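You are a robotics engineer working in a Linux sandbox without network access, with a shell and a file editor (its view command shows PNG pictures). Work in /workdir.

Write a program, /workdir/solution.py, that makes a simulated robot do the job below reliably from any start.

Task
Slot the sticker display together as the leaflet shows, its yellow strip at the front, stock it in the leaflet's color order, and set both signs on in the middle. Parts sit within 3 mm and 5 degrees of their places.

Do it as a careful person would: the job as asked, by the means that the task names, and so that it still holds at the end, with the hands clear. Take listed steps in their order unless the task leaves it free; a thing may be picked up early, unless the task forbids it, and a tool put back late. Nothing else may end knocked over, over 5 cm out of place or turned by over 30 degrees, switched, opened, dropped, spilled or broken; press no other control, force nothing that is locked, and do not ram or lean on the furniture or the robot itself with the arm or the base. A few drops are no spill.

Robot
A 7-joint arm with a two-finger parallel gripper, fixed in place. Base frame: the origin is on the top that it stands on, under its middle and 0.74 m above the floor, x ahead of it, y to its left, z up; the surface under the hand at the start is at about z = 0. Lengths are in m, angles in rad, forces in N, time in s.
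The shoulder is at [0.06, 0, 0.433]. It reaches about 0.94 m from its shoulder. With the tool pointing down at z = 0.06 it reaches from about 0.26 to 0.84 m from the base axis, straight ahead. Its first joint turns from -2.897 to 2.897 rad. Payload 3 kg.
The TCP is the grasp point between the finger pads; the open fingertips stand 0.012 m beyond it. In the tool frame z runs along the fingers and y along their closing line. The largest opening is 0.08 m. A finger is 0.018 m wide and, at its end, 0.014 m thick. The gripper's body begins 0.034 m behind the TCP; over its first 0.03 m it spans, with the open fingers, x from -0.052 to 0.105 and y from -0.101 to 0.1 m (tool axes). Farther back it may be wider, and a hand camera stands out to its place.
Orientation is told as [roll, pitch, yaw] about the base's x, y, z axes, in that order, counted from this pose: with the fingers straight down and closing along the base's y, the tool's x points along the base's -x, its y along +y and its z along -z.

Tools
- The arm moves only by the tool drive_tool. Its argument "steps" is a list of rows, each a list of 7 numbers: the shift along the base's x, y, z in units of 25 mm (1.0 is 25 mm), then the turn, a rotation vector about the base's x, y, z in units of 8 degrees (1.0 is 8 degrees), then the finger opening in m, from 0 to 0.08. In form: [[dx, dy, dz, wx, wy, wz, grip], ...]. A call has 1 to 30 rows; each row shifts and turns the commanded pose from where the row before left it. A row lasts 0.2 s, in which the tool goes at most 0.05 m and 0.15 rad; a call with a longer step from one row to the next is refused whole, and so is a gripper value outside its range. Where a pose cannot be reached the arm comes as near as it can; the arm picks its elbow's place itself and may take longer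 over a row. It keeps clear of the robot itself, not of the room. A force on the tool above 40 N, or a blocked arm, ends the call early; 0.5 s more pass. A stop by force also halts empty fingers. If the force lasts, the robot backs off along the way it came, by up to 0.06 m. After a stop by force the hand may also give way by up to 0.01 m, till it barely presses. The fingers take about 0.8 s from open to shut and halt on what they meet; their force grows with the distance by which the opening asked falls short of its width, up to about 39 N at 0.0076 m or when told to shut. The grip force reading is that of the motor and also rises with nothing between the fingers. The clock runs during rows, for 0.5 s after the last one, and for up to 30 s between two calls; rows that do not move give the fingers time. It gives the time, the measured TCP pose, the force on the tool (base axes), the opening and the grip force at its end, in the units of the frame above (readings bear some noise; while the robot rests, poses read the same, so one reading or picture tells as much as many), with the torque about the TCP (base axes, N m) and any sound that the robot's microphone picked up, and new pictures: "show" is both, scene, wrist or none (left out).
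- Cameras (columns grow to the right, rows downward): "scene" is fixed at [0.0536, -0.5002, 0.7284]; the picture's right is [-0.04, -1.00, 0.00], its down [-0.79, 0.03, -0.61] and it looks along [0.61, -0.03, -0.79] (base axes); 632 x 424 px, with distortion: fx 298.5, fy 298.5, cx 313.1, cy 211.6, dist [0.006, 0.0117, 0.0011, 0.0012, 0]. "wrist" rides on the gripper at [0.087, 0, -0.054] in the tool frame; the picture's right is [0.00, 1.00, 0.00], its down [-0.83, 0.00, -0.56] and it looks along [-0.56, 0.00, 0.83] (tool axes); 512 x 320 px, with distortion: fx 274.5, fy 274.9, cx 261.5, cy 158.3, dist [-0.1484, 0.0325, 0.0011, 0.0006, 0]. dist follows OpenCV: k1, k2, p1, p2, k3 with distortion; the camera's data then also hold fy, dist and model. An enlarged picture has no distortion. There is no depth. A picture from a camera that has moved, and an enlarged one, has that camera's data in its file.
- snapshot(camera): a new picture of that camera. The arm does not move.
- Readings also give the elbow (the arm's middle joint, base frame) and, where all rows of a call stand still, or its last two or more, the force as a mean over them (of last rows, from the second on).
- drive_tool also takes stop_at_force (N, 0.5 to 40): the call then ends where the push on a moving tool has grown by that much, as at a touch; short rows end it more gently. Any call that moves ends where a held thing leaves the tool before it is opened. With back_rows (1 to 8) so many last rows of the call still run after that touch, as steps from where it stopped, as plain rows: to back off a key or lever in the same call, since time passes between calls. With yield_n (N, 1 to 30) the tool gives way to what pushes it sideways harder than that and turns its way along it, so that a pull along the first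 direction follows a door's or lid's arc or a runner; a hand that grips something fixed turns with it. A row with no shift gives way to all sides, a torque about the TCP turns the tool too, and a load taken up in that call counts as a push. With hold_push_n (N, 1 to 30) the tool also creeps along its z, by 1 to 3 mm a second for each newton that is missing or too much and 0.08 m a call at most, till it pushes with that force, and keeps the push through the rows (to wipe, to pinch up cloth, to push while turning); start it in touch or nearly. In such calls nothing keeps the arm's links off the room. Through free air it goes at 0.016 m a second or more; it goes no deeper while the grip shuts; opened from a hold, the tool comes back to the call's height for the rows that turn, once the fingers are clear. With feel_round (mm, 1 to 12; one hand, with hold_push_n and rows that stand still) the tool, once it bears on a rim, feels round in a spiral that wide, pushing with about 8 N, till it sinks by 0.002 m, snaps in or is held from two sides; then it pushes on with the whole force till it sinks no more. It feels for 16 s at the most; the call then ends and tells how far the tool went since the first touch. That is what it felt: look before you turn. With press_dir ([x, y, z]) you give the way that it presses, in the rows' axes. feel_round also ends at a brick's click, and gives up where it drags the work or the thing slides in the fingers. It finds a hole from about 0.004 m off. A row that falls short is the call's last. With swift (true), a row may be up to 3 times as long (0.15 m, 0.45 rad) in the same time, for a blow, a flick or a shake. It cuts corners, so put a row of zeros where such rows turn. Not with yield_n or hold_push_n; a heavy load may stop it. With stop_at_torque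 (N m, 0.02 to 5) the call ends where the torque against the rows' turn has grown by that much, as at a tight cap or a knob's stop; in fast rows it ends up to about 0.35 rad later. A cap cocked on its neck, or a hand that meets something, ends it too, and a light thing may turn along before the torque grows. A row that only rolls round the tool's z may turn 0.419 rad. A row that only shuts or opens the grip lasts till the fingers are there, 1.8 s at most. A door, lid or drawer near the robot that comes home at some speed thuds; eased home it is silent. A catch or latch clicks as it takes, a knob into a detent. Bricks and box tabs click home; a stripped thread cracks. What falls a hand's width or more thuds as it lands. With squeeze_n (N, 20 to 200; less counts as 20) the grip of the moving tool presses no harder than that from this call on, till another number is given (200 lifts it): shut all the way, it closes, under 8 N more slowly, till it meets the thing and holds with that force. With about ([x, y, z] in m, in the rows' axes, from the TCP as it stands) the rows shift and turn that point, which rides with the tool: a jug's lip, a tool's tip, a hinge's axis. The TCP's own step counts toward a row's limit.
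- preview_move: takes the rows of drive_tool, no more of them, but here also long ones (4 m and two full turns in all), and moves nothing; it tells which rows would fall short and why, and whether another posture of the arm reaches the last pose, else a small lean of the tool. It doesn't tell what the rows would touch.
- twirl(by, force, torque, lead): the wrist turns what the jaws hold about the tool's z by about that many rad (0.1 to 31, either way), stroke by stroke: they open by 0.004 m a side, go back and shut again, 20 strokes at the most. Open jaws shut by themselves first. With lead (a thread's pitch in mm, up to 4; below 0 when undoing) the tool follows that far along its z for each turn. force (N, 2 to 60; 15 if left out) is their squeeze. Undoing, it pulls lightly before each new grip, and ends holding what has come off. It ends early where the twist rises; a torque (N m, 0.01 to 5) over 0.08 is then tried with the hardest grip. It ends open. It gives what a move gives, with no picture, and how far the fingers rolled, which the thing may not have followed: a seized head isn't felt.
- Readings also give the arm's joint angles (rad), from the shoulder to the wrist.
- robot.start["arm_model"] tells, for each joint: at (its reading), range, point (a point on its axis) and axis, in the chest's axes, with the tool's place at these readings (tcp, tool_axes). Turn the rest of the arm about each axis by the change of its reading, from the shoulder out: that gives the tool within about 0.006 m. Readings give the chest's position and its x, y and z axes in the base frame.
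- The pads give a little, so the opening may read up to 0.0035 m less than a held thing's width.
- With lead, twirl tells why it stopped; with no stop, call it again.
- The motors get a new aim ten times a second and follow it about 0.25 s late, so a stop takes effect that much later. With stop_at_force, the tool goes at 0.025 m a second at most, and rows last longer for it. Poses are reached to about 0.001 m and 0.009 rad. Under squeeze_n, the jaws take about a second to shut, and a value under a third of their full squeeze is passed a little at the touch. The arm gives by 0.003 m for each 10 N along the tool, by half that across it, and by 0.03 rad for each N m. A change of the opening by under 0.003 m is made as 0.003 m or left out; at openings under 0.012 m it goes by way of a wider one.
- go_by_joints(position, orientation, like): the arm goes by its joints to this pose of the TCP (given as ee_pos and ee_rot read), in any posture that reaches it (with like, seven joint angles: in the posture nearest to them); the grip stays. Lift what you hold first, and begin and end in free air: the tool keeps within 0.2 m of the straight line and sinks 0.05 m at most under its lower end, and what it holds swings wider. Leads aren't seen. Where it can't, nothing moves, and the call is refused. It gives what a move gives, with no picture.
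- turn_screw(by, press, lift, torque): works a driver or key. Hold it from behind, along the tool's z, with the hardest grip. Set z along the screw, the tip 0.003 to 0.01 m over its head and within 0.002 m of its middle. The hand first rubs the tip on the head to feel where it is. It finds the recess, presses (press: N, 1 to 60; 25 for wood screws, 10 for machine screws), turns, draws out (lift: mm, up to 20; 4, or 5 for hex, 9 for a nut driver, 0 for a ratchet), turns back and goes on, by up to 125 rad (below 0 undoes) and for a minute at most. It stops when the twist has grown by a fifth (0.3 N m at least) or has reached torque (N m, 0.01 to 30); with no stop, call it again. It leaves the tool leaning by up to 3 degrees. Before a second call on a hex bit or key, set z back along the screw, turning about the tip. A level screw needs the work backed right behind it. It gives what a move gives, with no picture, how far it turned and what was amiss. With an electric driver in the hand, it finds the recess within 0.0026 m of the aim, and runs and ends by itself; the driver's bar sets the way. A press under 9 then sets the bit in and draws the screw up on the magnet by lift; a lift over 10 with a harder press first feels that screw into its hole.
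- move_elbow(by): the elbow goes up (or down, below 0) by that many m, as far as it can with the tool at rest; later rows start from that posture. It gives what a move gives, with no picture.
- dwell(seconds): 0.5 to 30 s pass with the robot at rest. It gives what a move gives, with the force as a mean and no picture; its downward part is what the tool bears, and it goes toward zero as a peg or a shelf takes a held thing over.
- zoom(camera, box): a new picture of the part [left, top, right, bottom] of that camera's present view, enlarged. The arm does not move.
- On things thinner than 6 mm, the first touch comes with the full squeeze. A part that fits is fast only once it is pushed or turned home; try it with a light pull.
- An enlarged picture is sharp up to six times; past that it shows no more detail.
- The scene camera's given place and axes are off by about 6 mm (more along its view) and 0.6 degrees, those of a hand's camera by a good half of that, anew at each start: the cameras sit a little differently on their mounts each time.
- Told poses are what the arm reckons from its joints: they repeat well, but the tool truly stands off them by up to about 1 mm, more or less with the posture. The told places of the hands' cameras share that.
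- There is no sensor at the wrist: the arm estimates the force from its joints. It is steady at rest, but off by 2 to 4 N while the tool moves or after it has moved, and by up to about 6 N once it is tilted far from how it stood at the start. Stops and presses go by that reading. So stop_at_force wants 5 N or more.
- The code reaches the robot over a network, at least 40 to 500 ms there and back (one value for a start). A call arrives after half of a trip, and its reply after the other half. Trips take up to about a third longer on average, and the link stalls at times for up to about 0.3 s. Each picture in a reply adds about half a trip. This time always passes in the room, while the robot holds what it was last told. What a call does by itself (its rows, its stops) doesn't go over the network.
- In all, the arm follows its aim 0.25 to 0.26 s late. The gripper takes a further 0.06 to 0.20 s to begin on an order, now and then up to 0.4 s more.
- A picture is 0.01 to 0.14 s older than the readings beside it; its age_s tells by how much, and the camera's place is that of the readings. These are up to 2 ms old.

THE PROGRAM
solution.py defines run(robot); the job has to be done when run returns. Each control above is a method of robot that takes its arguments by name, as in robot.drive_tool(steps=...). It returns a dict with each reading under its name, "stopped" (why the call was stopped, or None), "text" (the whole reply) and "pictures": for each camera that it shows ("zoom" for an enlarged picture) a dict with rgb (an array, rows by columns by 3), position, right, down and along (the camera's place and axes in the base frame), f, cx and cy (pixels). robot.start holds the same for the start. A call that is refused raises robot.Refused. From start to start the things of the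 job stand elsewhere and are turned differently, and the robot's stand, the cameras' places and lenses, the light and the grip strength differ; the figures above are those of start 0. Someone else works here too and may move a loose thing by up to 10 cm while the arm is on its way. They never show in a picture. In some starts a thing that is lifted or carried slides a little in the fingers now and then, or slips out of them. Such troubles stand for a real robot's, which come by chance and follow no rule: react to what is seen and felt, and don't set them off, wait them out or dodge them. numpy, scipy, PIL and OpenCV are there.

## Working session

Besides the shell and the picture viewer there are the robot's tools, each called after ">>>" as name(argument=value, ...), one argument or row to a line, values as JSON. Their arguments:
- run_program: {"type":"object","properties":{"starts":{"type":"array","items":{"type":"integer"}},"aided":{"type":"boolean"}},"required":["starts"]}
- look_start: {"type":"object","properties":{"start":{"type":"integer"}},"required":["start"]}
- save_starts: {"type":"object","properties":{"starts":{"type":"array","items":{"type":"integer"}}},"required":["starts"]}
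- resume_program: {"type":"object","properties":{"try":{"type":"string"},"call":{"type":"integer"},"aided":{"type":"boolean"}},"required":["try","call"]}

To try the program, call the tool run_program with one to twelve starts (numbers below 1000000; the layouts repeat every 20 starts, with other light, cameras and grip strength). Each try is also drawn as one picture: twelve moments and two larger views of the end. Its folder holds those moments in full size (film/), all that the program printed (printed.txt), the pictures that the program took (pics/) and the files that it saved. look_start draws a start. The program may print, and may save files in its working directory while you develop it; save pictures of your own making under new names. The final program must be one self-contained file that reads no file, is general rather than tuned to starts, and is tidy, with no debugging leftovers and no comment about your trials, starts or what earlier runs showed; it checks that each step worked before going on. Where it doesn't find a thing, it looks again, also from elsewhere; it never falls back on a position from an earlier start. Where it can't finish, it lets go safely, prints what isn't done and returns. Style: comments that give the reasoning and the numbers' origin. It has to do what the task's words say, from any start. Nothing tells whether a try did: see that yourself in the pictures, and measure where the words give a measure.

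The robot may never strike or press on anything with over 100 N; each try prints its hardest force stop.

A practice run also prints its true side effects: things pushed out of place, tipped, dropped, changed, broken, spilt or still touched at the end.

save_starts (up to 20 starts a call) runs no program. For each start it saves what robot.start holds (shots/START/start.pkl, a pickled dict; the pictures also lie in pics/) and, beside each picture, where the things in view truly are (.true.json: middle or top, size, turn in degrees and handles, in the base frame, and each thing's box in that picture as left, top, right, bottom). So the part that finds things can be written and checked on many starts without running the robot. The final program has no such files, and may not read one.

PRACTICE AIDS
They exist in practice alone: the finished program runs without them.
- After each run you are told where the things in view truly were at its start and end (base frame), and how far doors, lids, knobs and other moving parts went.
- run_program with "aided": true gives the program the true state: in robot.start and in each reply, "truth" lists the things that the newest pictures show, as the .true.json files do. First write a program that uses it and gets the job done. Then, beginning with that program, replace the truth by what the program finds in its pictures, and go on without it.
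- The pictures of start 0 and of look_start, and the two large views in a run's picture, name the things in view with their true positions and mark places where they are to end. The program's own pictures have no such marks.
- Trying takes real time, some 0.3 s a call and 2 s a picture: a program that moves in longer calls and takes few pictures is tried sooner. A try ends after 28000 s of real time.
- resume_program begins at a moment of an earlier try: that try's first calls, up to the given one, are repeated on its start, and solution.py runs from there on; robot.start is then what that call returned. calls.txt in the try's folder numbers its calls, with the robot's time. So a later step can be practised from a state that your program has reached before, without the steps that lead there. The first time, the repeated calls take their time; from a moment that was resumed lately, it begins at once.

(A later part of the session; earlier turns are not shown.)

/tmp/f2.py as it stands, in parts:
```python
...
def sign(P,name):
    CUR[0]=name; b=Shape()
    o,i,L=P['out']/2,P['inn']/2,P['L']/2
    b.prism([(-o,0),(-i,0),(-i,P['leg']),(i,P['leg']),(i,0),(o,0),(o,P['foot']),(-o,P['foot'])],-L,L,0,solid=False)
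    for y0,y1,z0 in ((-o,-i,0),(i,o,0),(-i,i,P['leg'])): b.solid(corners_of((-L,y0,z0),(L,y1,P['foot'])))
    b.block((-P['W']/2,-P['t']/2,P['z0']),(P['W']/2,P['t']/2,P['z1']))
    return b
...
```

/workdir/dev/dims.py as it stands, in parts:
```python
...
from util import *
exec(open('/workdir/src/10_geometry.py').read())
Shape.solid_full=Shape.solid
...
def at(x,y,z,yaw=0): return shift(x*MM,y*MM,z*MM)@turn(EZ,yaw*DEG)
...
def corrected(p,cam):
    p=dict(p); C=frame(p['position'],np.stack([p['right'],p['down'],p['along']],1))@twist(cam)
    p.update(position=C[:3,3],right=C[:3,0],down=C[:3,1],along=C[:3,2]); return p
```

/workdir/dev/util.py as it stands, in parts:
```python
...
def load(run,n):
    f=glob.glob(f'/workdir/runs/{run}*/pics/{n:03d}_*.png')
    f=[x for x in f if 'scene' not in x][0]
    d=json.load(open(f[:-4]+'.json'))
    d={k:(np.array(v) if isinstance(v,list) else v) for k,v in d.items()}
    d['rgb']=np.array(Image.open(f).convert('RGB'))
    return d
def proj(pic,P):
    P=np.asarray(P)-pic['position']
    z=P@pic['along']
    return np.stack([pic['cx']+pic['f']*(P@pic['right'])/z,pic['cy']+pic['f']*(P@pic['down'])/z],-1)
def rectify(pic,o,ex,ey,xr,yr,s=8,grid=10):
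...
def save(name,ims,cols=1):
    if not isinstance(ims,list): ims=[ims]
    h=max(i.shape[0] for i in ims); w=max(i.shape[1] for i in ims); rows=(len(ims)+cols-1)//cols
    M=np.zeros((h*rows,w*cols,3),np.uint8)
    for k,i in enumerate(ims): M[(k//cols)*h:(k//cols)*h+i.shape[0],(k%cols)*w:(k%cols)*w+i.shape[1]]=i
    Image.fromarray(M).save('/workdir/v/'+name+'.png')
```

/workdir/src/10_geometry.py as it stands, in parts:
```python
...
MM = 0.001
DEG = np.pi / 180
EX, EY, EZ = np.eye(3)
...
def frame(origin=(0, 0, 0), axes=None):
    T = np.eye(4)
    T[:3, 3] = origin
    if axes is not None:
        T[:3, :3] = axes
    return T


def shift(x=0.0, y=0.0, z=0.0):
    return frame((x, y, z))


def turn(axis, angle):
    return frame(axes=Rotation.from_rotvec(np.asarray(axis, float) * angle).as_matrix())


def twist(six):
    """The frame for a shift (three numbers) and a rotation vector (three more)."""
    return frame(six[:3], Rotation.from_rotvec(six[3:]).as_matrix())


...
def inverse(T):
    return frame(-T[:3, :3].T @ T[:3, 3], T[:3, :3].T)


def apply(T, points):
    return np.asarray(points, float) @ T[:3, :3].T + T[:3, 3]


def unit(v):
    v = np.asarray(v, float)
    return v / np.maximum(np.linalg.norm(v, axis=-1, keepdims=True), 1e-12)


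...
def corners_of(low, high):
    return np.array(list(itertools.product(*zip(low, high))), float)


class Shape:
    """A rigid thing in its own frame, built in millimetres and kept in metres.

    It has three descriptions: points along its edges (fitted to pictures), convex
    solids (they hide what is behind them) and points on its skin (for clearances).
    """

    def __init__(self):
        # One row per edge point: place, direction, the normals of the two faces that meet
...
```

View /workdir/v/a.png

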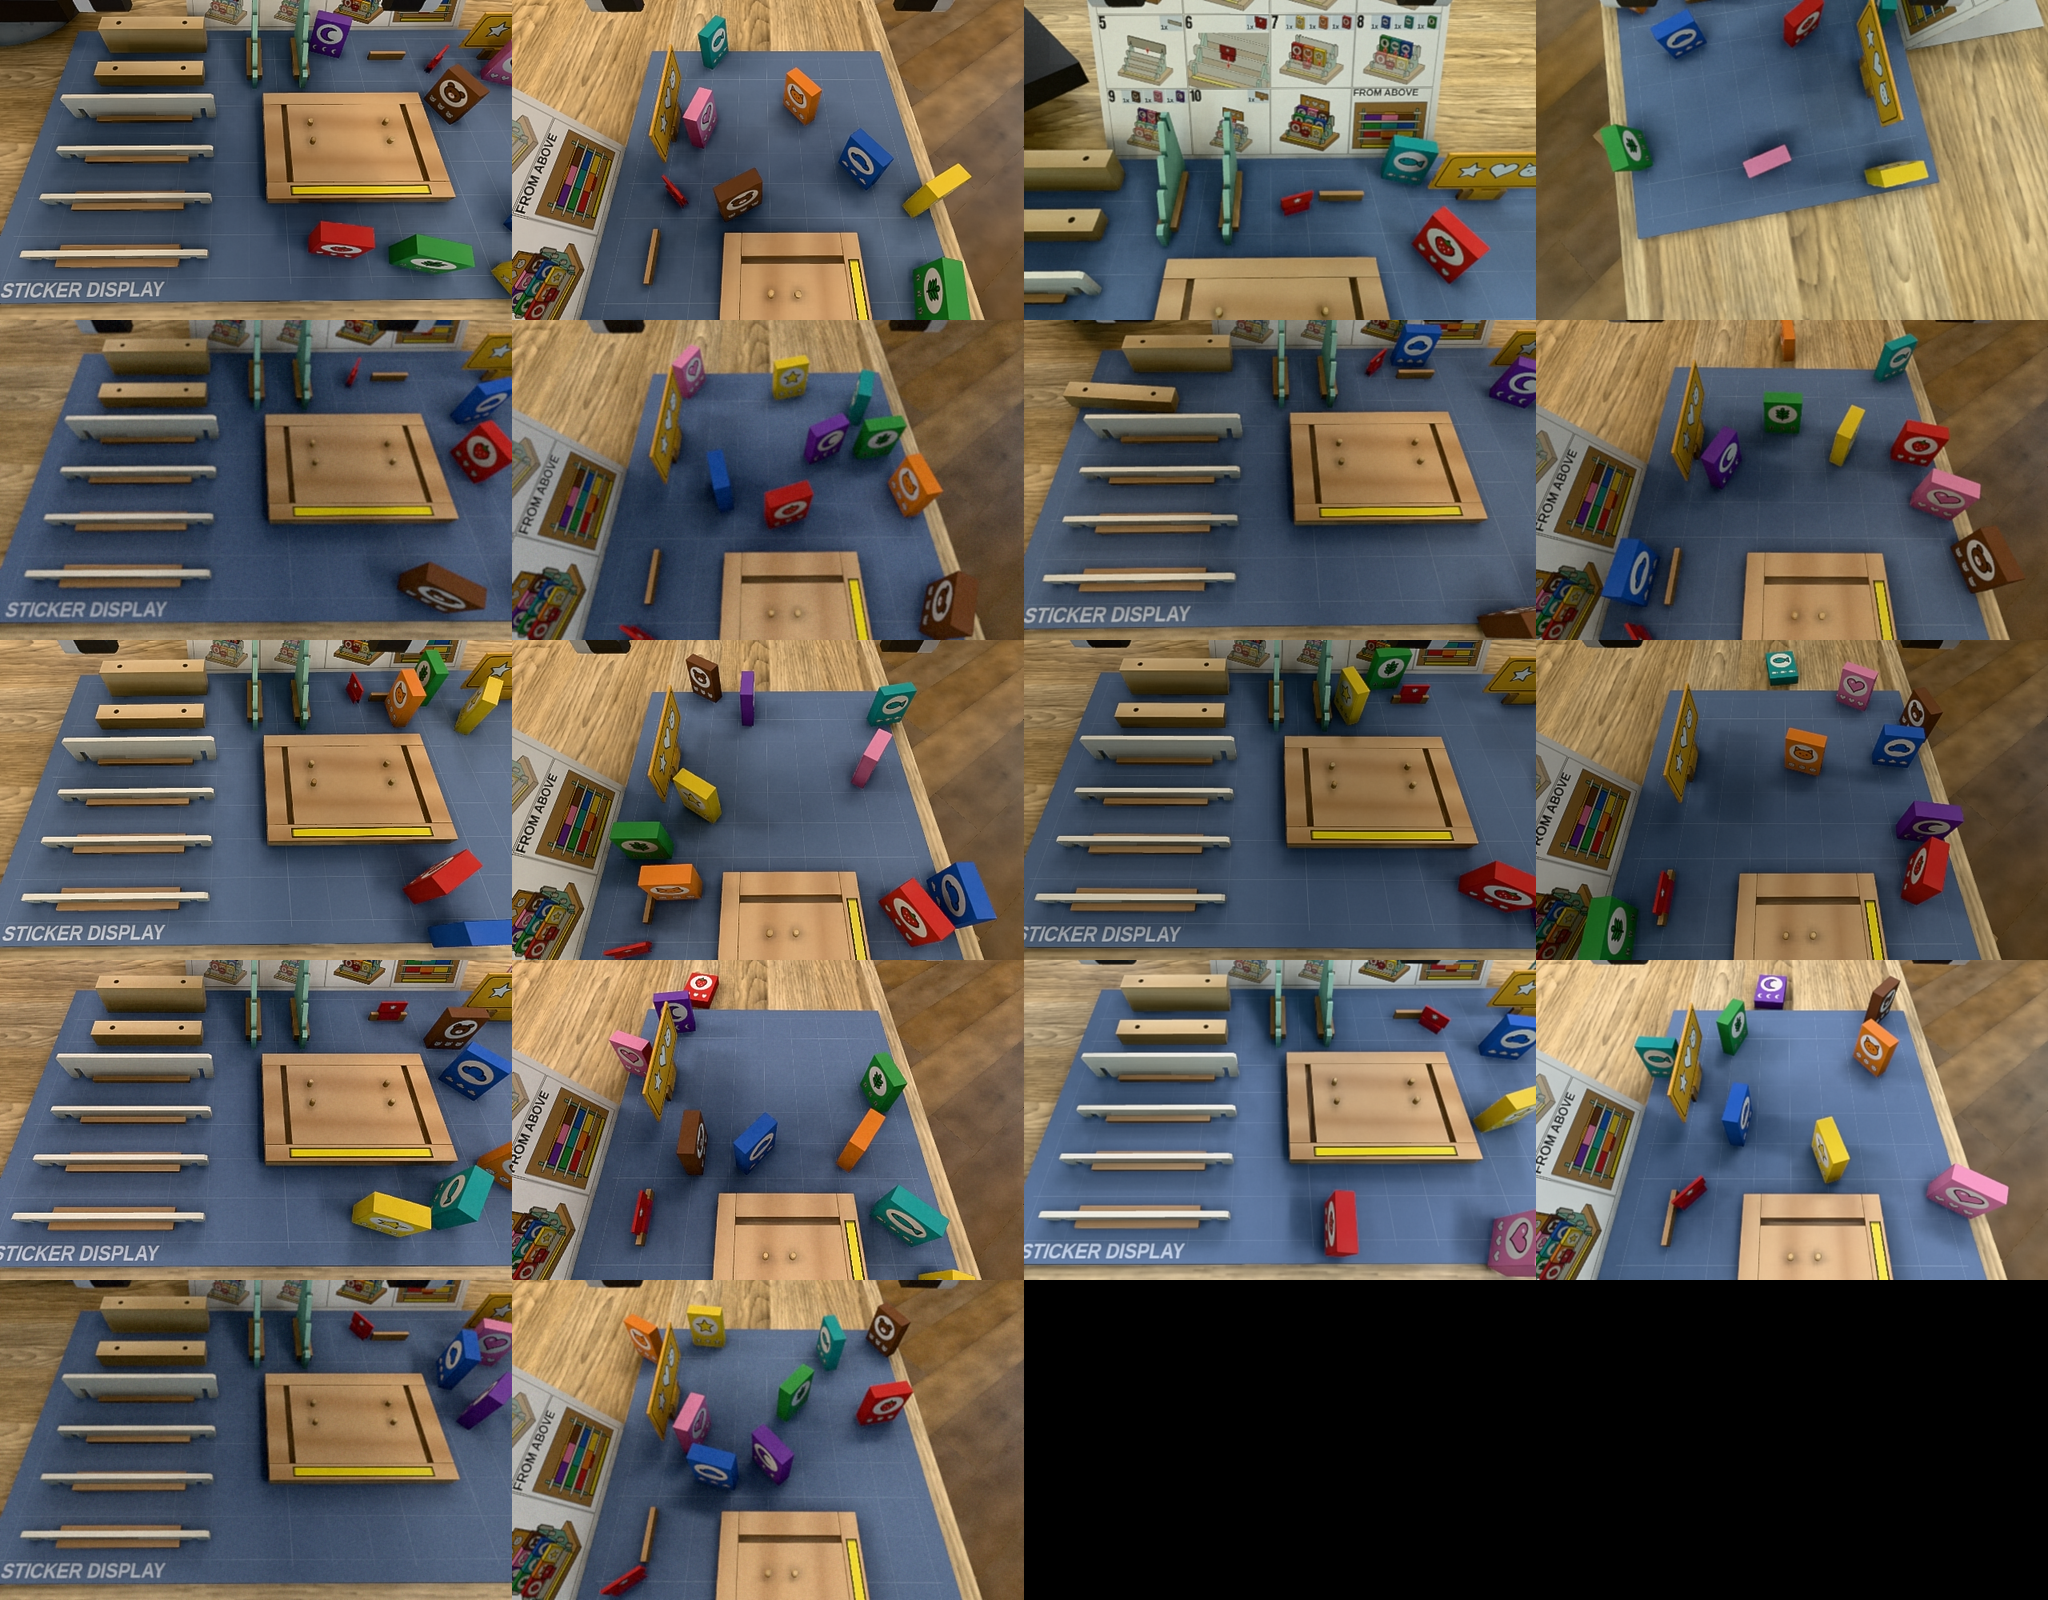

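```bash
cd /workdir && python3 - <<'EOF'
s=open('src/10_geometry.py').read()
i=s.index('class Shape:')
s=s[:i]+'''def scatter(count, dimensions):
    """Evenly spread points in the unit square or cube (an additive recurrence: no grid, no clumps)."""
    root = 2.0
    for _ in range(20):
        root = (1 + root) ** (1 / (dimensions + 1))
    return (0.5 + np.outer(np.arange(count), root ** -np.arange(1, dimensions + 1.0))) % 1


class Shape:
    """A rigid thing in its own frame, built in millimetres and kept in metres.

    It has four descriptions: points along its edges and coloured specks on its faces (both
    are matched with pictures), convex solids (they hide what is behind them) and points on
    its skin (for clearances).
    """

    def __init__(self, colour, speck_area=4.0):
        self.colour = colour
        self.speck_area = speck_area
        # One row per edge point: place, direction, the normals of the two faces that meet
        # there, and the way to the brighter side where that is known.
        self.edges = np.zeros((0, 5, 3))
        self.specks = np.zeros((0, 2, 3))     # place and normal
        self.paints = np.zeros(0, "U8")       # each speck's colour
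        self.solids = []
        self.skin = np.zeros((0, 3))
        self.vertices = np.zeros((0, 3))

    def edge(self, a, b, normal, other, bright=(0, 0, 0)):
        count = max(1, int(np.linalg.norm(b - a) / (0.4 * self.speck_area ** 0.5)))
        rows = np.empty((count, 5, 3))
        rows[:, 0] = (a + np.outer((np.arange(count) + 0.5) / count, b - a)) * MM
        rows[:, 1:] = [unit(b - a), normal, other, bright]
        self.edges = np.concatenate([self.edges, rows])

    @staticmethod
    def within(outline, normal, points):
        flat = np.delete(np.eye(3), np.argmax(abs(normal)), axis=1)
        polygon = (outline @ flat).astype(np.float32)
        return np.array([cv2.pointPolygonTest(polygon, tuple(p), False) >= 0 for p in points @ flat], bool)

    def face(self, outline, normal):
        outline = np.array(outline)
        u = unit(outline[1] - outline[0]) if len(outline) == 4 else np.eye(3)[np.argmin(abs(normal))]
        axes = np.array([u, np.cross(normal, u)])
        flat = (outline - outline[0]) @ axes.T
        size = np.ptp(flat, axis=0)
        points = outline[0] + (flat.min(0) + size * scatter(round(size.prod() / self.speck_area), 2)) @ axes
        points = points[self.within(outline, normal, points)]
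        rows = np.stack([points * MM, np.tile(normal, (len(points), 1))], 1)
        self.specks = np.concatenate([self.specks, rows])
        self.paints = np.append(self.paints, [self.colour] * len(points))

    def solid(self, vertices):
        vertices, step = np.array(vertices, float), 2 * self.speck_area ** 0.5
        hull = ConvexHull(vertices)
        self.solids.append(np.unique(np.round(hull.equations, 6), axis=0) * [1, 1, 1, MM])
        self.vertices = np.concatenate([self.vertices, vertices * MM])
        points = [self.skin / MM, vertices]
        for triangle in vertices[hull.simplices]:
            a, b, c = min(itertools.permutations(triangle), key=lambda t: np.linalg.norm(t[2] - t[1]))
            for s in np.linspace(0, 1, int(np.linalg.norm(b - a) / step) + 2):
                p, q = a + s * (b - a), a + s * (c - a)
                points.append(np.linspace(p, q, int(np.linalg.norm(q - p) / step) + 2))
        points = np.concatenate(points)
        _, first = np.unique(np.round(points / (0.7 * step)), axis=0, return_index=True)
        self.skin = np.concatenate([points[first], vertices]) * MM
        return self

    def prism(self, outline, low, high, axis):
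        """Edges and faces of an anticlockwise outline drawn out along x (0), y (1) or z (2)."""
        u, v = np.delete(np.eye(3), axis, axis=0)
        w = np.eye(3)[axis]
        points = [a * u + b * v for a, b in outline]
        steps = [np.subtract(q, p) for p, q in zip(outline, outline[1:] + outline[:1])]
        normals = [unit(d[1] * u - d[0] * v) for d in steps]
        for i, p in enumerate(points):
            q = points[(i + 1) % len(points)]
            self.face([p + low * w, q + low * w, q + high * w, p + high * w], normals[i])
            self.edge(p + low * w, q + low * w, normals[i], -w)
            self.edge(p + high * w, q + high * w, normals[i], w)
            if normals[i] @ normals[i - 1] < 0.9:
                self.edge(p + low * w, p + high * w, normals[i], normals[i - 1])
        self.face([p + low * w for p in points], -w)
        self.face([p + high * w for p in points], w)
        return self

    def block(self, low, high):
        (x0, y0, z0), (x1, y1, z1) = low, high
        return self.prism([(x0, y0), (x1, y0), (x1, y1), (x0, y1)], z0, z1, 2).solid(corners_of(low, high))

    def plate(self, lower, upper, thickness):
        """A sheet in the x-z plane between two profiles, both given from left to right."""
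        self.prism(lower + upper[::-1], -thickness / 2, thickness / 2, 1)
        cuts = sorted({x for x, _ in lower + upper})
        for x0, x1 in zip(cuts, cuts[1:]):
            self.solid([(x, y, np.interp(x + nudge, *zip(*profile)))
                        for x, nudge in ((x0, 1e-6), (x1, -1e-6)) for profile in (lower, upper)
                        for y in (-thickness / 2, thickness / 2)])
        return self

    def mark(self, outline, normal, colour, brightness=0):
        """Print or a hole on a face. No colour: any will do. Its rim counts as an edge where the
        inside is known to be brighter (1) or darker (-1) than the outside."""
        outline = np.array(outline, float)
        on = np.nonzero((self.specks[:, 1] @ normal > 0.9)
                        & (abs((self.specks[:, 0] / MM - outline[0]) @ normal) < 0.5))[0]
        self.paints[on[self.within(outline, normal, self.specks[on, 0] / MM)]] = colour
        for a, b in zip(outline, np.roll(outline, -1, axis=0)) if brightness else ():
            inward = np.cross(normal, unit(b - a))
            self.edge(a, b, normal, normal, brightness * inward * np.sign(inward @ (outline.mean(0) - a)))
        return self

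    @property
    def corners(self):
        return corners_of(self.vertices.min(0), self.vertices.max(0))

    @property
    def size(self):
        return np.ptp(self.vertices, axis=0)

    @property
    def middle(self):
        return self.corners.mean(0)


def oblong(centre, length, width, u=EX, v=EY):
    return [np.array(centre) + i * length / 2 * u + j * width / 2 * v
            for i, j in ((-1, -1), (1, -1), (1, 1), (-1, 1))]


def circle(centre, radius, u=EX, v=EY, count=20):
    return [np.array(centre) + radius * (np.cos(a) * u + np.sin(a) * v)
            for a in np.arange(count) * 2 * np.pi / count]


'''
import shutil; shutil.copy('src/10_geometry.py','dev/geom_old.py')
open('src/10_geometry.py','w').write(s)
d=open('dev/dims.py').read().replace("/workdir/src/10_geometry.py","/workdir/dev/geom_old.py"); open('dev/dims.py','w').write(d)
EOF
cat > /tmp/r.py <<'EOF'
exec(open('/workdir/dev/dims.py').read())
s=pickle.load(open('runs/011_start15/survey.pkl','rb')); B,cam=pickle.load(open('/tmp/c15b.pkl','rb'))
ims=[]
T=B@at(240.2,140.3,-13.5); ims.append(rectify(corrected(s['head'][0],cam),apply(T,(0,-.0015,0)),T[:3,0],EZ,(-70,70),(-5,85),5))
T=B@at(28,127.2,-17.4,16); ims.append(rectify(corrected(s['red'][2],cam),apply(T,(0,-.0015,0)),T[:3,0],EZ,(-25,25),(-2,34),12,5))
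T=frame((0.512,0.42,0.009))@turn(EZ,32*DEG); ims.append(rectify(corrected(s['head'][2],cam),apply(T,(0,-.0085,0)),T[:3,0],EZ,(-30,30),(-2,68),7,5))
# leaflet
T=B@at(0,197,-17.5)@turn(EX,61.2*DEG)
ims.append(rectify(corrected(s['leaf'][0],cam),T[:3,3],T[:3,0],T[:3,1],(-220,220),(-10,310),1.6,50))
ims.append(rectify(corrected(s['leaf'][1],cam),T[:3,3],T[:3,0],T[:3,1],(-220,220),(-10,310),1.6,50))
ims.append(rectify(corrected(s['leaf'][2],cam),T[:3,3],T[:3,0],T[:3,1],(90,220),(-5,100),5,10))
save('a',ims,3)
EOF
python3 /tmp/r.py
```

```text
(no output)
```

View /workdir/v/a.png

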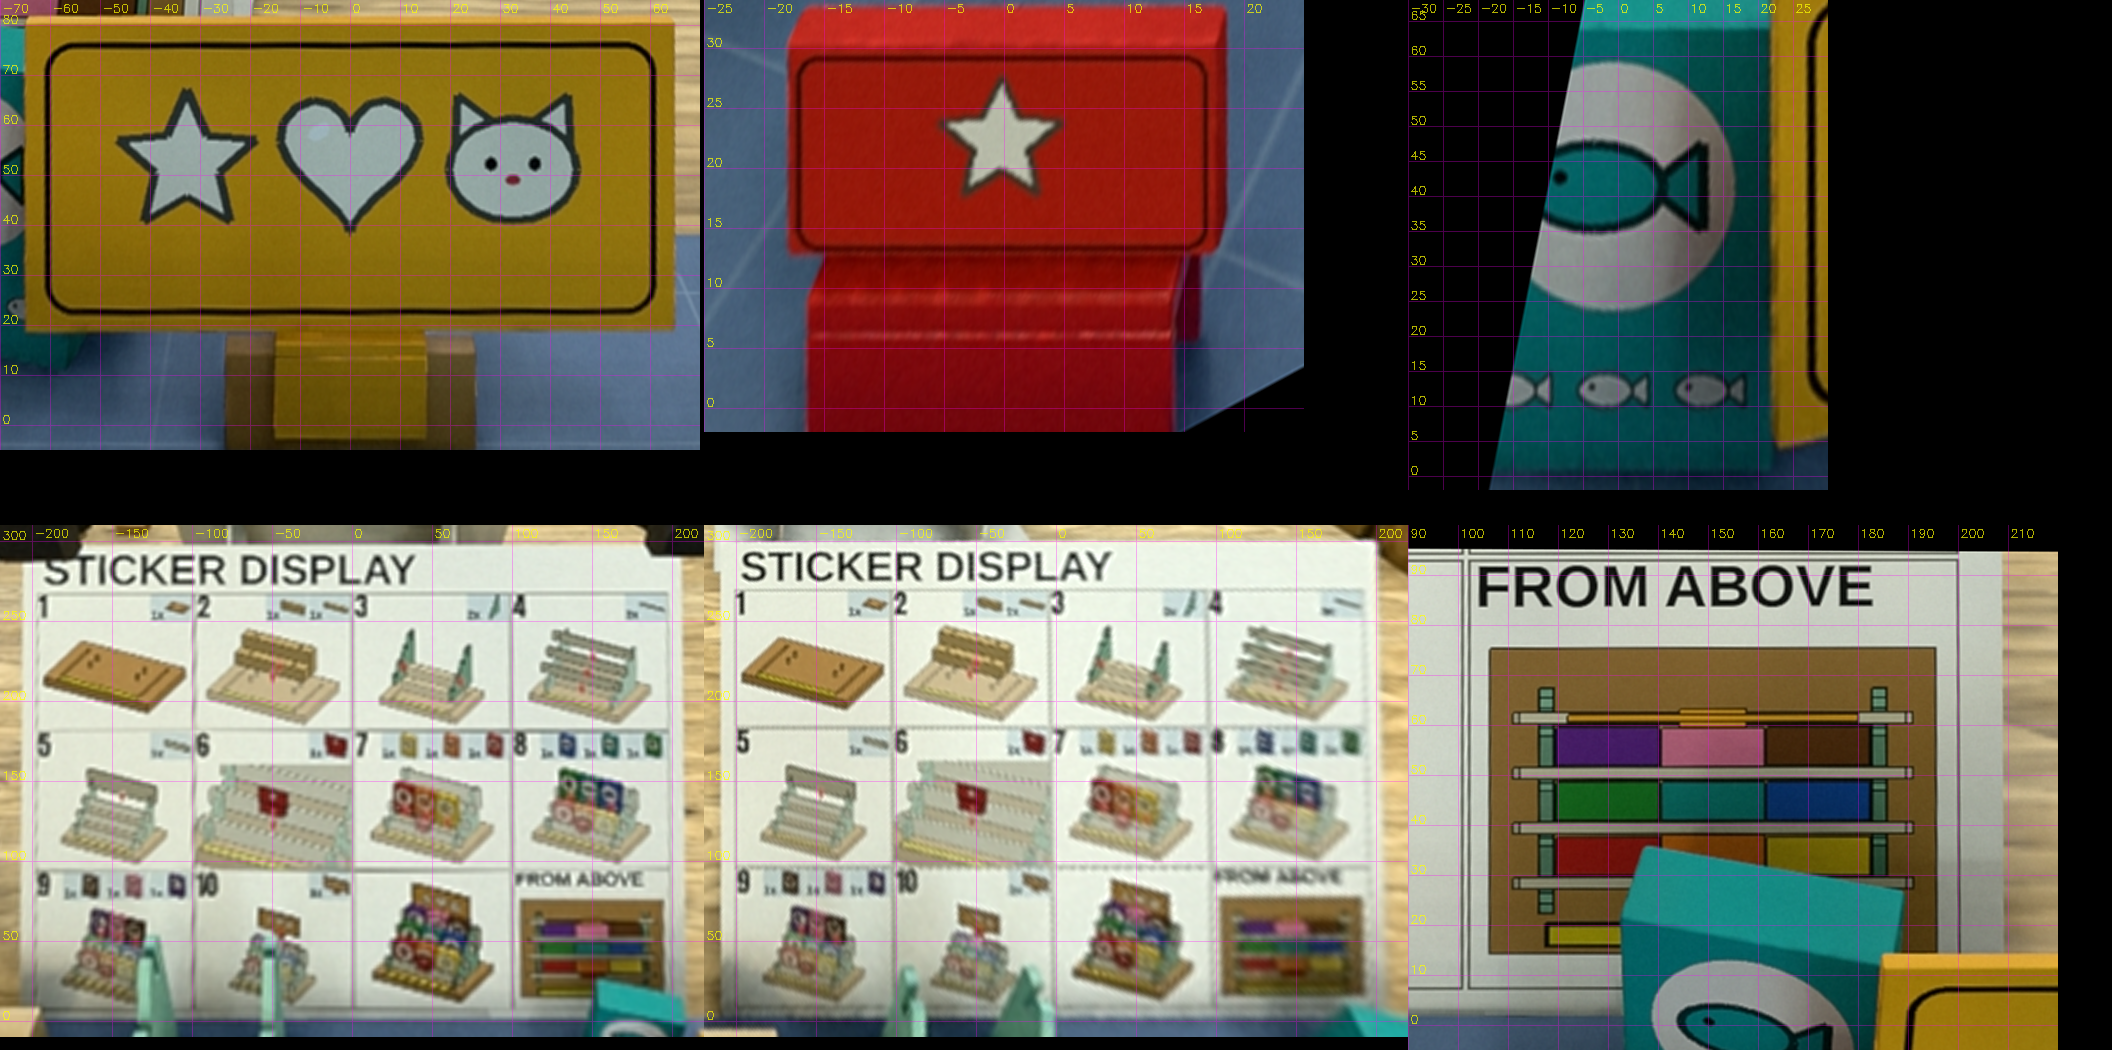

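```bash
cd /workdir && cat > src/20_kit.py <<'EOF'
# ----------------------------------------------------------------------------
# The kit. All sizes (mm) were measured in enlarged pictures of its parts.
# A part's frame sits under its middle, x along it, z up. The display's frame sits on the
# middle of the base's top, x to the right and y to the back as seen from the yellow strip.
# ----------------------------------------------------------------------------

BOX_COLOURS = ("red", "orange", "yellow", "green", "teal", "blue", "purple", "pink", "brown")
BASE_HEIGHT = 18
SIDE_X = 74.55                                # the two slots
SLOT_DEPTH = 8
PEG_Y = (-2.5, 22.0)                          # low step, high step
PEG_HEIGHT = 10
RAIL_Y = (-36.75, -12.25, 12.25, 36.75)       # the sides' notches; the last takes the back panel
RISE = 24                                     # from one tier to the next
BOX_PITCH = 47


def base_shape():
    shape = Shape("wood", 9.0).block((-100, -68, -BASE_HEIGHT), (100, 68, 0))
    for x in (-SIDE_X, SIDE_X):
        shape.mark(oblong((x, 0, 0), 7.3, 101.1), EZ, "", -1)
    shape.mark(oblong((0, -59.55, 0.4), 150.1, 10.9), EZ, "", -1)
    return shape.mark(oblong((0, -59.55, 0.4), 146.9, 7.8), EZ, "yellow", 1)


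def step_shape(height):
    shape = Shape("wood").block((-70.75, -11.85, 0), (70.75, 11.85, height))
    for x in (-45, 45):
        shape.mark(circle((x, 0, 0), 3.5), -EZ, "", -1).mark(circle((x, 0, height), 3.5), EZ, "", -1)
    return shape


def side_shape():
    upper = []
    for tier, x in enumerate(RAIL_Y):
        top, floor = 30 + RISE * tier, 19 + RISE * tier if tier < 3 else 79
        upper += [(x - 8, top)] if tier else [(-50, top - 3), (-47, top)]
        upper += [(x - 4.4, top), (x - 2.9, top - 1.5), (x - 2.9, floor), (x + 2.9, floor), (x + 2.9, top - 1.5)]
    upper += [(x + 4.4, top), (47, top), (50, top - 3)]
    return Shape("mint").plate([(-50, 2), (-48, 0), (48, 0), (50, 2)], upper, 6)


def rail_shape(height):
    half = [(69.6, 0), (71.1, 1.5), (71.1, height / 2), (77.9, height / 2), (77.9, 1.5), (79.4, 0),
            (86.5, 0), (89.5, 3)]
    upper = [(-89.5, height - 3), (-86.5, height), (86.5, height), (89.5, height - 3)]
    return Shape("white").plate([(-x, z) for x, z in half[::-1]] + half, upper, 5)


def box_shape(colour):
    shape = Shape(colour).block((-23, -8.5, 0), (23, 8.5, 64))
    for normal in (EY, -EY):
        # The white ring lies nearer the top, so it tells which end is up.
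        shape.mark(circle(8.5 * normal + 41 * EZ, 17.5, EX, EZ), normal, "white", 1)
        shape.mark(circle(8.5 * normal + 41 * EZ, 11.5, EX, EZ), normal, "")
        shape.mark(oblong(8.5 * normal + 12 * EZ, 38, 8, EX, EZ), normal, "")
    return shape


def sign_shape(colour, leg, width, height, picture):
    """A board 3 mm thick on a forked foot."""
    shape = Shape(colour, width / 36).block((-width / 2, -1.5, leg + 3), (width / 2, 1.5, height))
    shape.prism([(-4.1, 0), (-2.9, 0), (-2.9, leg), (2.9, leg), (2.9, 0), (4.1, 0), (4.1, leg + 3), (-4.1, leg + 3)],
                -15, 15, 0)
    for y0, y1, z0 in ((-4.1, -2.9, 0), (2.9, 4.1, 0), (-2.9, 2.9, leg)):
        shape.solid(corners_of((-15, y0, z0), (15, y1, leg + 3)))
    for normal in (EY, -EY):
        shape.mark(oblong(1.5 * normal + picture[0] * EZ, *picture[1:], EX, EZ), normal, "")
    return shape


PLAN_MIDDLE = np.array([151, 0, 44.7])    # the leaflet's view from above: where it is, and its scale
PLAN_SCALE = 0.45


def leaflet_shape():
    """An A3 sheet, with twelve drawings in three rows; it is read from its -y side."""
    shape = Shape("white", 36.0).block((-210, 0, 0), (210, 3, 297))
    for x, z in itertools.product((-151, -50, 50, 151), (51, 137, 223)):
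        shape.mark(oblong((x, 0, z), 92, 76, EX, EZ), -EY, "")
    shape.mark(oblong((-75, 0, 282), 250, 22, EX, EZ), -EY, "")
    return shape.mark(oblong(PLAN_MIDDLE, 200 * PLAN_SCALE, 136 * PLAN_SCALE, EX, EZ), -EY, "", -1)


EOF
cat > /tmp/col2.py <<'EOF'
import sys,time; sys.path.insert(0,'/workdir/dev')
from util import *
exec(open('src/10_geometry.py').read()+open('src/20_kit.py').read())
t=time.time()
SH={'low step':step_shape(24),'high step':step_shape(48),'stepped side':side_shape(),'slotted rail':rail_shape(22),'back panel':rail_shape(46),'base':base_shape(),'header':sign_shape('amber',16,130,81,(53,94,30)),'rs':sign_shape('red',10,36,31,(22.5,10,10)),'leaf':leaflet_shape()}
for c in BOX_COLOURS: SH[c+' sticker box']=box_shape(c)
print(time.time()-t,{k:(len(s.edges),len(s.specks),len(s.skin),len(s.solids)) for k,s in SH.items()})
def hidden(eye,P,things):
    h=np.zeros(len(P),bool)
    for sh,T in things:
        Ti=inverse(T); e=apply(Ti,eye); Q=apply(Ti,P)
        for pl in sh.solids:
            a=pl[:,:3]@e+pl[:,3]+0.00015; b=Q@pl[:,:3].T+pl[:,3]+0.00015
            t=a/(a-b+1e-15)
            lo=np.where((a>0)&(b<=0),t,0).max(1); hi=np.where((a<=0)&(b>0),t,1).min(1)
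            h|=(lo<hi)&~((a>0)&(b>0)).any(1)
    return h
S=pickle.load(open('/tmp/surveys.pkl','rb'))
data=[]
mat=Shape('mat',100).block((-370,-140,-1),(370,190,0))
BROWN={'010_start15':None}
for name,s in S.items():
    B=s['B']; things=[(SH['base'],B),(SH['header'],B@shift(.24,.14,-.014)),(SH['leaf'],B@shift(0,.197,-.018)@turn(EX,-28.8*DEG)),(mat,B@shift(z=-.018))]
    for t in s['things']:
        if t['tilt']>5: continue
        sh=SH[t['name']]; T=frame(t['centre'])@turn(EZ,t['yaw']*DEG+(np.pi/2 if 'side' in t['name'] else 0))@shift(z=-sh.size[2]/2); things.append((sh,T))
    for k,p in enumerate(s['views']):
        p=dict(p); C=frame(p['position'],np.stack([p['right'],p['down'],p['along']],1))@twist(s['camfix']); p.update(position=C[:3,3],right=C[:3,0],down=C[:3,1],along=C[:3,2])
        lab=np.full((320,512),-1); names=[]; rec=[]
        for sh,T in things:
            i=np.nonzero(sh.paints!='')[0]; i=np.random.choice(i,min(len(i),500),replace=False)
            P=apply(T,sh.specks[i,0]); N=sh.specks[i,1]@T[:3,:3].T; uv=proj(p,P)
            ok=((unit(C[:3,3]-P)*N).sum(1)>0.2)&(uv[:,0]>1)&(uv[:,0]<510)&(uv[:,1]>1)&(uv[:,1]<(230 if k==0 else 300))
            i,P,N,uv=i[ok],P[ok],N[ok],uv[ok]
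            if len(i)<10: continue
            ok=~hidden(C[:3,3],P,things); i,N,uv=i[ok],N[ok],np.round(uv[ok]).astype(int)
            rgb=p['rgb'][uv[:,1],uv[:,0]]
            for c in set(sh.paints[i]):
                for n in np.unique(np.round(N,1),axis=0):
                    m=(sh.paints[i]==c)&(abs(N-n).max(1)<0.06)
                    if m.sum()>=12: data.append((name,k,c,sh.colour,n[2],np.median(rgb[m],0)))
pickle.dump(data,open('/tmp/coldata.pkl','wb'))
for name in S:
    print(name,*[np.mean([d[5] for d in data if d[0]==name and d[1]==k and d[2]=='mat' and d[4]>.9] or [np.zeros(3)],0).round().astype(int) for k in range(7)],'wood',np.mean([d[5] for d in data if d[0]==name and d[2]=='wood' and d[4]>.9],0).round(),'white',np.mean([d[5] for d in data if d[0]==name and d[2]=='white' and d[4]>.9],0).round())
EOF
python3 /tmp/col2.py; python3 -c "import matplotlib; print(matplotlib.__version__)"
```

```text
0.5449275970458984 {'low step': (1020, 3658, 1116, 1), 'high step': (1140, 5640, 1703, 1), 'stepped side': (1380, 3910, 1829, 21), 'slotted rail': (1186, 2430, 928, 11), 'back panel': (1426, 4614, 1566, 11), 'base': (2056, 7388, 2330, 1), 'header': (1550, 5538, 1834, 4), 'rs': (1472, 3591, 1239, 4), 'leaf': (1316, 7050, 1476, 1), 'red sticker box': (872, 2408, 823, 1), 'orange sticker box': (872, 2408, 823, 1), 'yellow sticker box': (872, 2408, 823, 1), 'green sticker box': (872, 2408, 823, 1), 'teal sticker box': (872, 2408, 823, 1), 'blue sticker box': (872, 2408, 823, 1), 'purple sticker box': (872, 2408, 823, 1), 'pink sticker box': (872, 2408, 823, 1), 'brown sticker box': (872, 2408, 823, 1)}
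009_start2 [66 80 96] [62 73 86] [65 74 90] [63 74 92] [ 78  93 114] [ 73  85 104] [ 83  98 119] wood [188. 149.  99.] white [221. 205. 179.]
010_start15 [ 67  88 102] [ 62  81 103] [56 76 98] [ 72  94 120] [ 72  94 119] [ 71  94 121] [ 63  82 106] wood [184. 159. 111.] white [217. 218. 198.]
010_start21 [56 68 88] [53 65 86] [55 67 90] [46 61 83] [51 67 91] [60 74 94] [ 61  76 102] wood [159. 129.  90.] white [192. 183. 170.]
010_start27 [68 79 95] [59 70 86] [56 68 82] [50 62 74] [67 79 97] [62 74 91] [60 74 92] wood [165. 131.  86.] white [201. 189. 166.]
010_start28 [ 72  86 102] [69 82 99] [74 80 96] [58 72 90] [ 75  87 108] [ 79  92 111] [ 74  87 108] wood [196. 156. 106.] white [226. 212. 189.]
010_start30 [62 74 91] [51 65 81] [56 70 88] [44 56 73] [59 75 96] [56 70 89] [ 64  79 101] wood [167. 136.  92.] white [202. 194. 173.]
010_start31 [64 76 97] [70 81 99] [ 65  79 100] [57 69 91] [ 85  98 125] [ 78  93 117] [ 87 103 131] wood [197. 157. 111.] white [230. 214. 196.]
010_start33 [ 85 108 142] [ 70  90 112] [ 78 100 131] [ 64  85 115] [ 81 104 136] [ 89 111 142] [ 86 107 142] wood [204. 173. 132.] white [231. 229. 222.]
010_start37 [64 77 96] [62 74 94] [59 72 92] [54 69 87] [ 66  78 102] [ 81  98 117] [ 72  86 109] wood [167. 134.  91.] white [190. 181. 164.]Traceback (most recent call last):
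  File "<string>", line 1, in <module>
    import matplotlib; print(matplotlib.__version__)
    ^^^^^^^^^^^^^^^^^
ModuleNotFoundError: No module named 'matplotlib'
```

```bash
cd /workdir && cat > /tmp/col3.py <<'EOF'
import sys; sys.path.insert(0,'/workdir/dev')
from util import *
data=pickle.load(open('/tmp/coldata.pkl','rb'))
names=sorted({d[0] for d in data})
ref=np.array([68,82,102.])
gain={n:ref/np.median([d[5] for d in data if d[0]==n and d[2]=='mat' and d[4]>.9],0) for n in names}
def ch(c): c=np.asarray(c,float)+8; s=c.sum(-1); return np.stack([(c[...,0]-c[...,2])/s,(2*c[...,1]-c[...,0]-c[...,2])/s/1.732,np.log(s/3)],-1)
ims=[]
for use in (0,1):
    im=np.full((900,1000,3),30,np.uint8)
    for d in data:
        c=d[5]*(gain[d[0]] if use else 1); q=ch(c)
        cv2.circle(im,(int(450+q[0]*600),int(480-q[1]*600)),2,tuple(int(x) for x in np.clip(c/c.max()*255,0,255)),-1)
    ims.append(im)
save('a',ims,2)
for c in sorted({d[2] for d in data}):
    for top in (1,0):
        X=np.array([d[5]*gain[d[0]] for d in data if d[2]==c and (d[4]>.5)==top])
        if len(X): print(c,top,len(X),np.median(X,0).round(),np.median(ch(X),0).round(3),(np.diff(np.percentile(ch(X),[10,90],axis=0),axis=0)[0]/2.56).round(3))
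EOF
python3 /tmp/col3.py
```

```text
amber 1 20 [189. 136.  50.] [0.339 0.061 4.918] [0.077 0.022 0.194]
amber 0 58 [117.  88.  11.] [0.445 0.112 4.395] [0.038 0.019 0.121]
blue 1 43 [ 36.  83. 164.] [-0.409 -0.063  4.637] [0.022 0.005 0.072]
blue 0 71 [ 8. 39. 83.] [-0.501 -0.057  3.953] [0.07  0.016 0.135]
green 1 37 [ 55. 136.  57.] [-0.015  0.339  4.496] [0.009 0.039 0.121]
green 0 53 [11. 64. 21.] [-0.079  0.457  3.697] [0.055 0.098 0.181]
mat 1 71 [ 68.  82. 102.] [-0.125 -0.012  4.516] [0.013 0.006 0.087]
mint 0 111 [64. 87. 73.] [-0.04   0.091  4.401] [0.043 0.033 0.411]
orange 1 33 [221. 117.  34.] [ 0.467 -0.023  4.893] [0.04 0.01 0.08]
orange 0 43 [120.  65.  11.] [ 0.489 -0.013  4.311] [0.085 0.026 0.175]
pink 1 37 [221. 131. 157.] [ 0.122 -0.129  5.182] [0.013 0.005 0.088]
pink 0 51 [106.  57.  81.] [ 0.109 -0.166  4.508] [0.064 0.026 0.208]
purple 1 34 [107.  60. 143.] [-0.109 -0.241  4.713] [0.009 0.018 0.102]
purple 0 55 [43. 12. 73.] [-0.184 -0.349  3.931] [0.043 0.051 0.166]
red 1 37 [189.  40.  34.] [ 0.536 -0.286  4.57 ] [0.037 0.016 0.081]
red 0 50 [98. 12. 10.] [ 0.599 -0.334  3.916] [0.145 0.063 0.142]
teal 1 30 [ 33. 142. 134.] [-0.304  0.201  4.711] [0.014 0.014 0.087]
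teal 0 48 [ 8. 69. 68.] [-0.357  0.22   4.019] [0.055 0.031 0.18 ]
white 1 101 [218. 206. 187.] [0.053 0.01  5.36 ] [0.011 0.006 0.073]
white 0 300 [125. 118. 111.] [0.03  0.005 4.827] [0.05  0.022 0.193]
wood 1 133 [185. 149. 101.] [0.182 0.012 5.027] [0.021 0.008 0.091]
wood 0 129 [62. 51. 29.] [0.225 0.042 4.015] [0.065 0.022 0.185]
yellow 1 52 [222. 189.  37.] [0.388 0.146 5.058] [0.039 0.019 0.096]
yellow 0 53 [120. 104.  12.] [0.395 0.148 4.473] [0.063 0.031 0.157]
```

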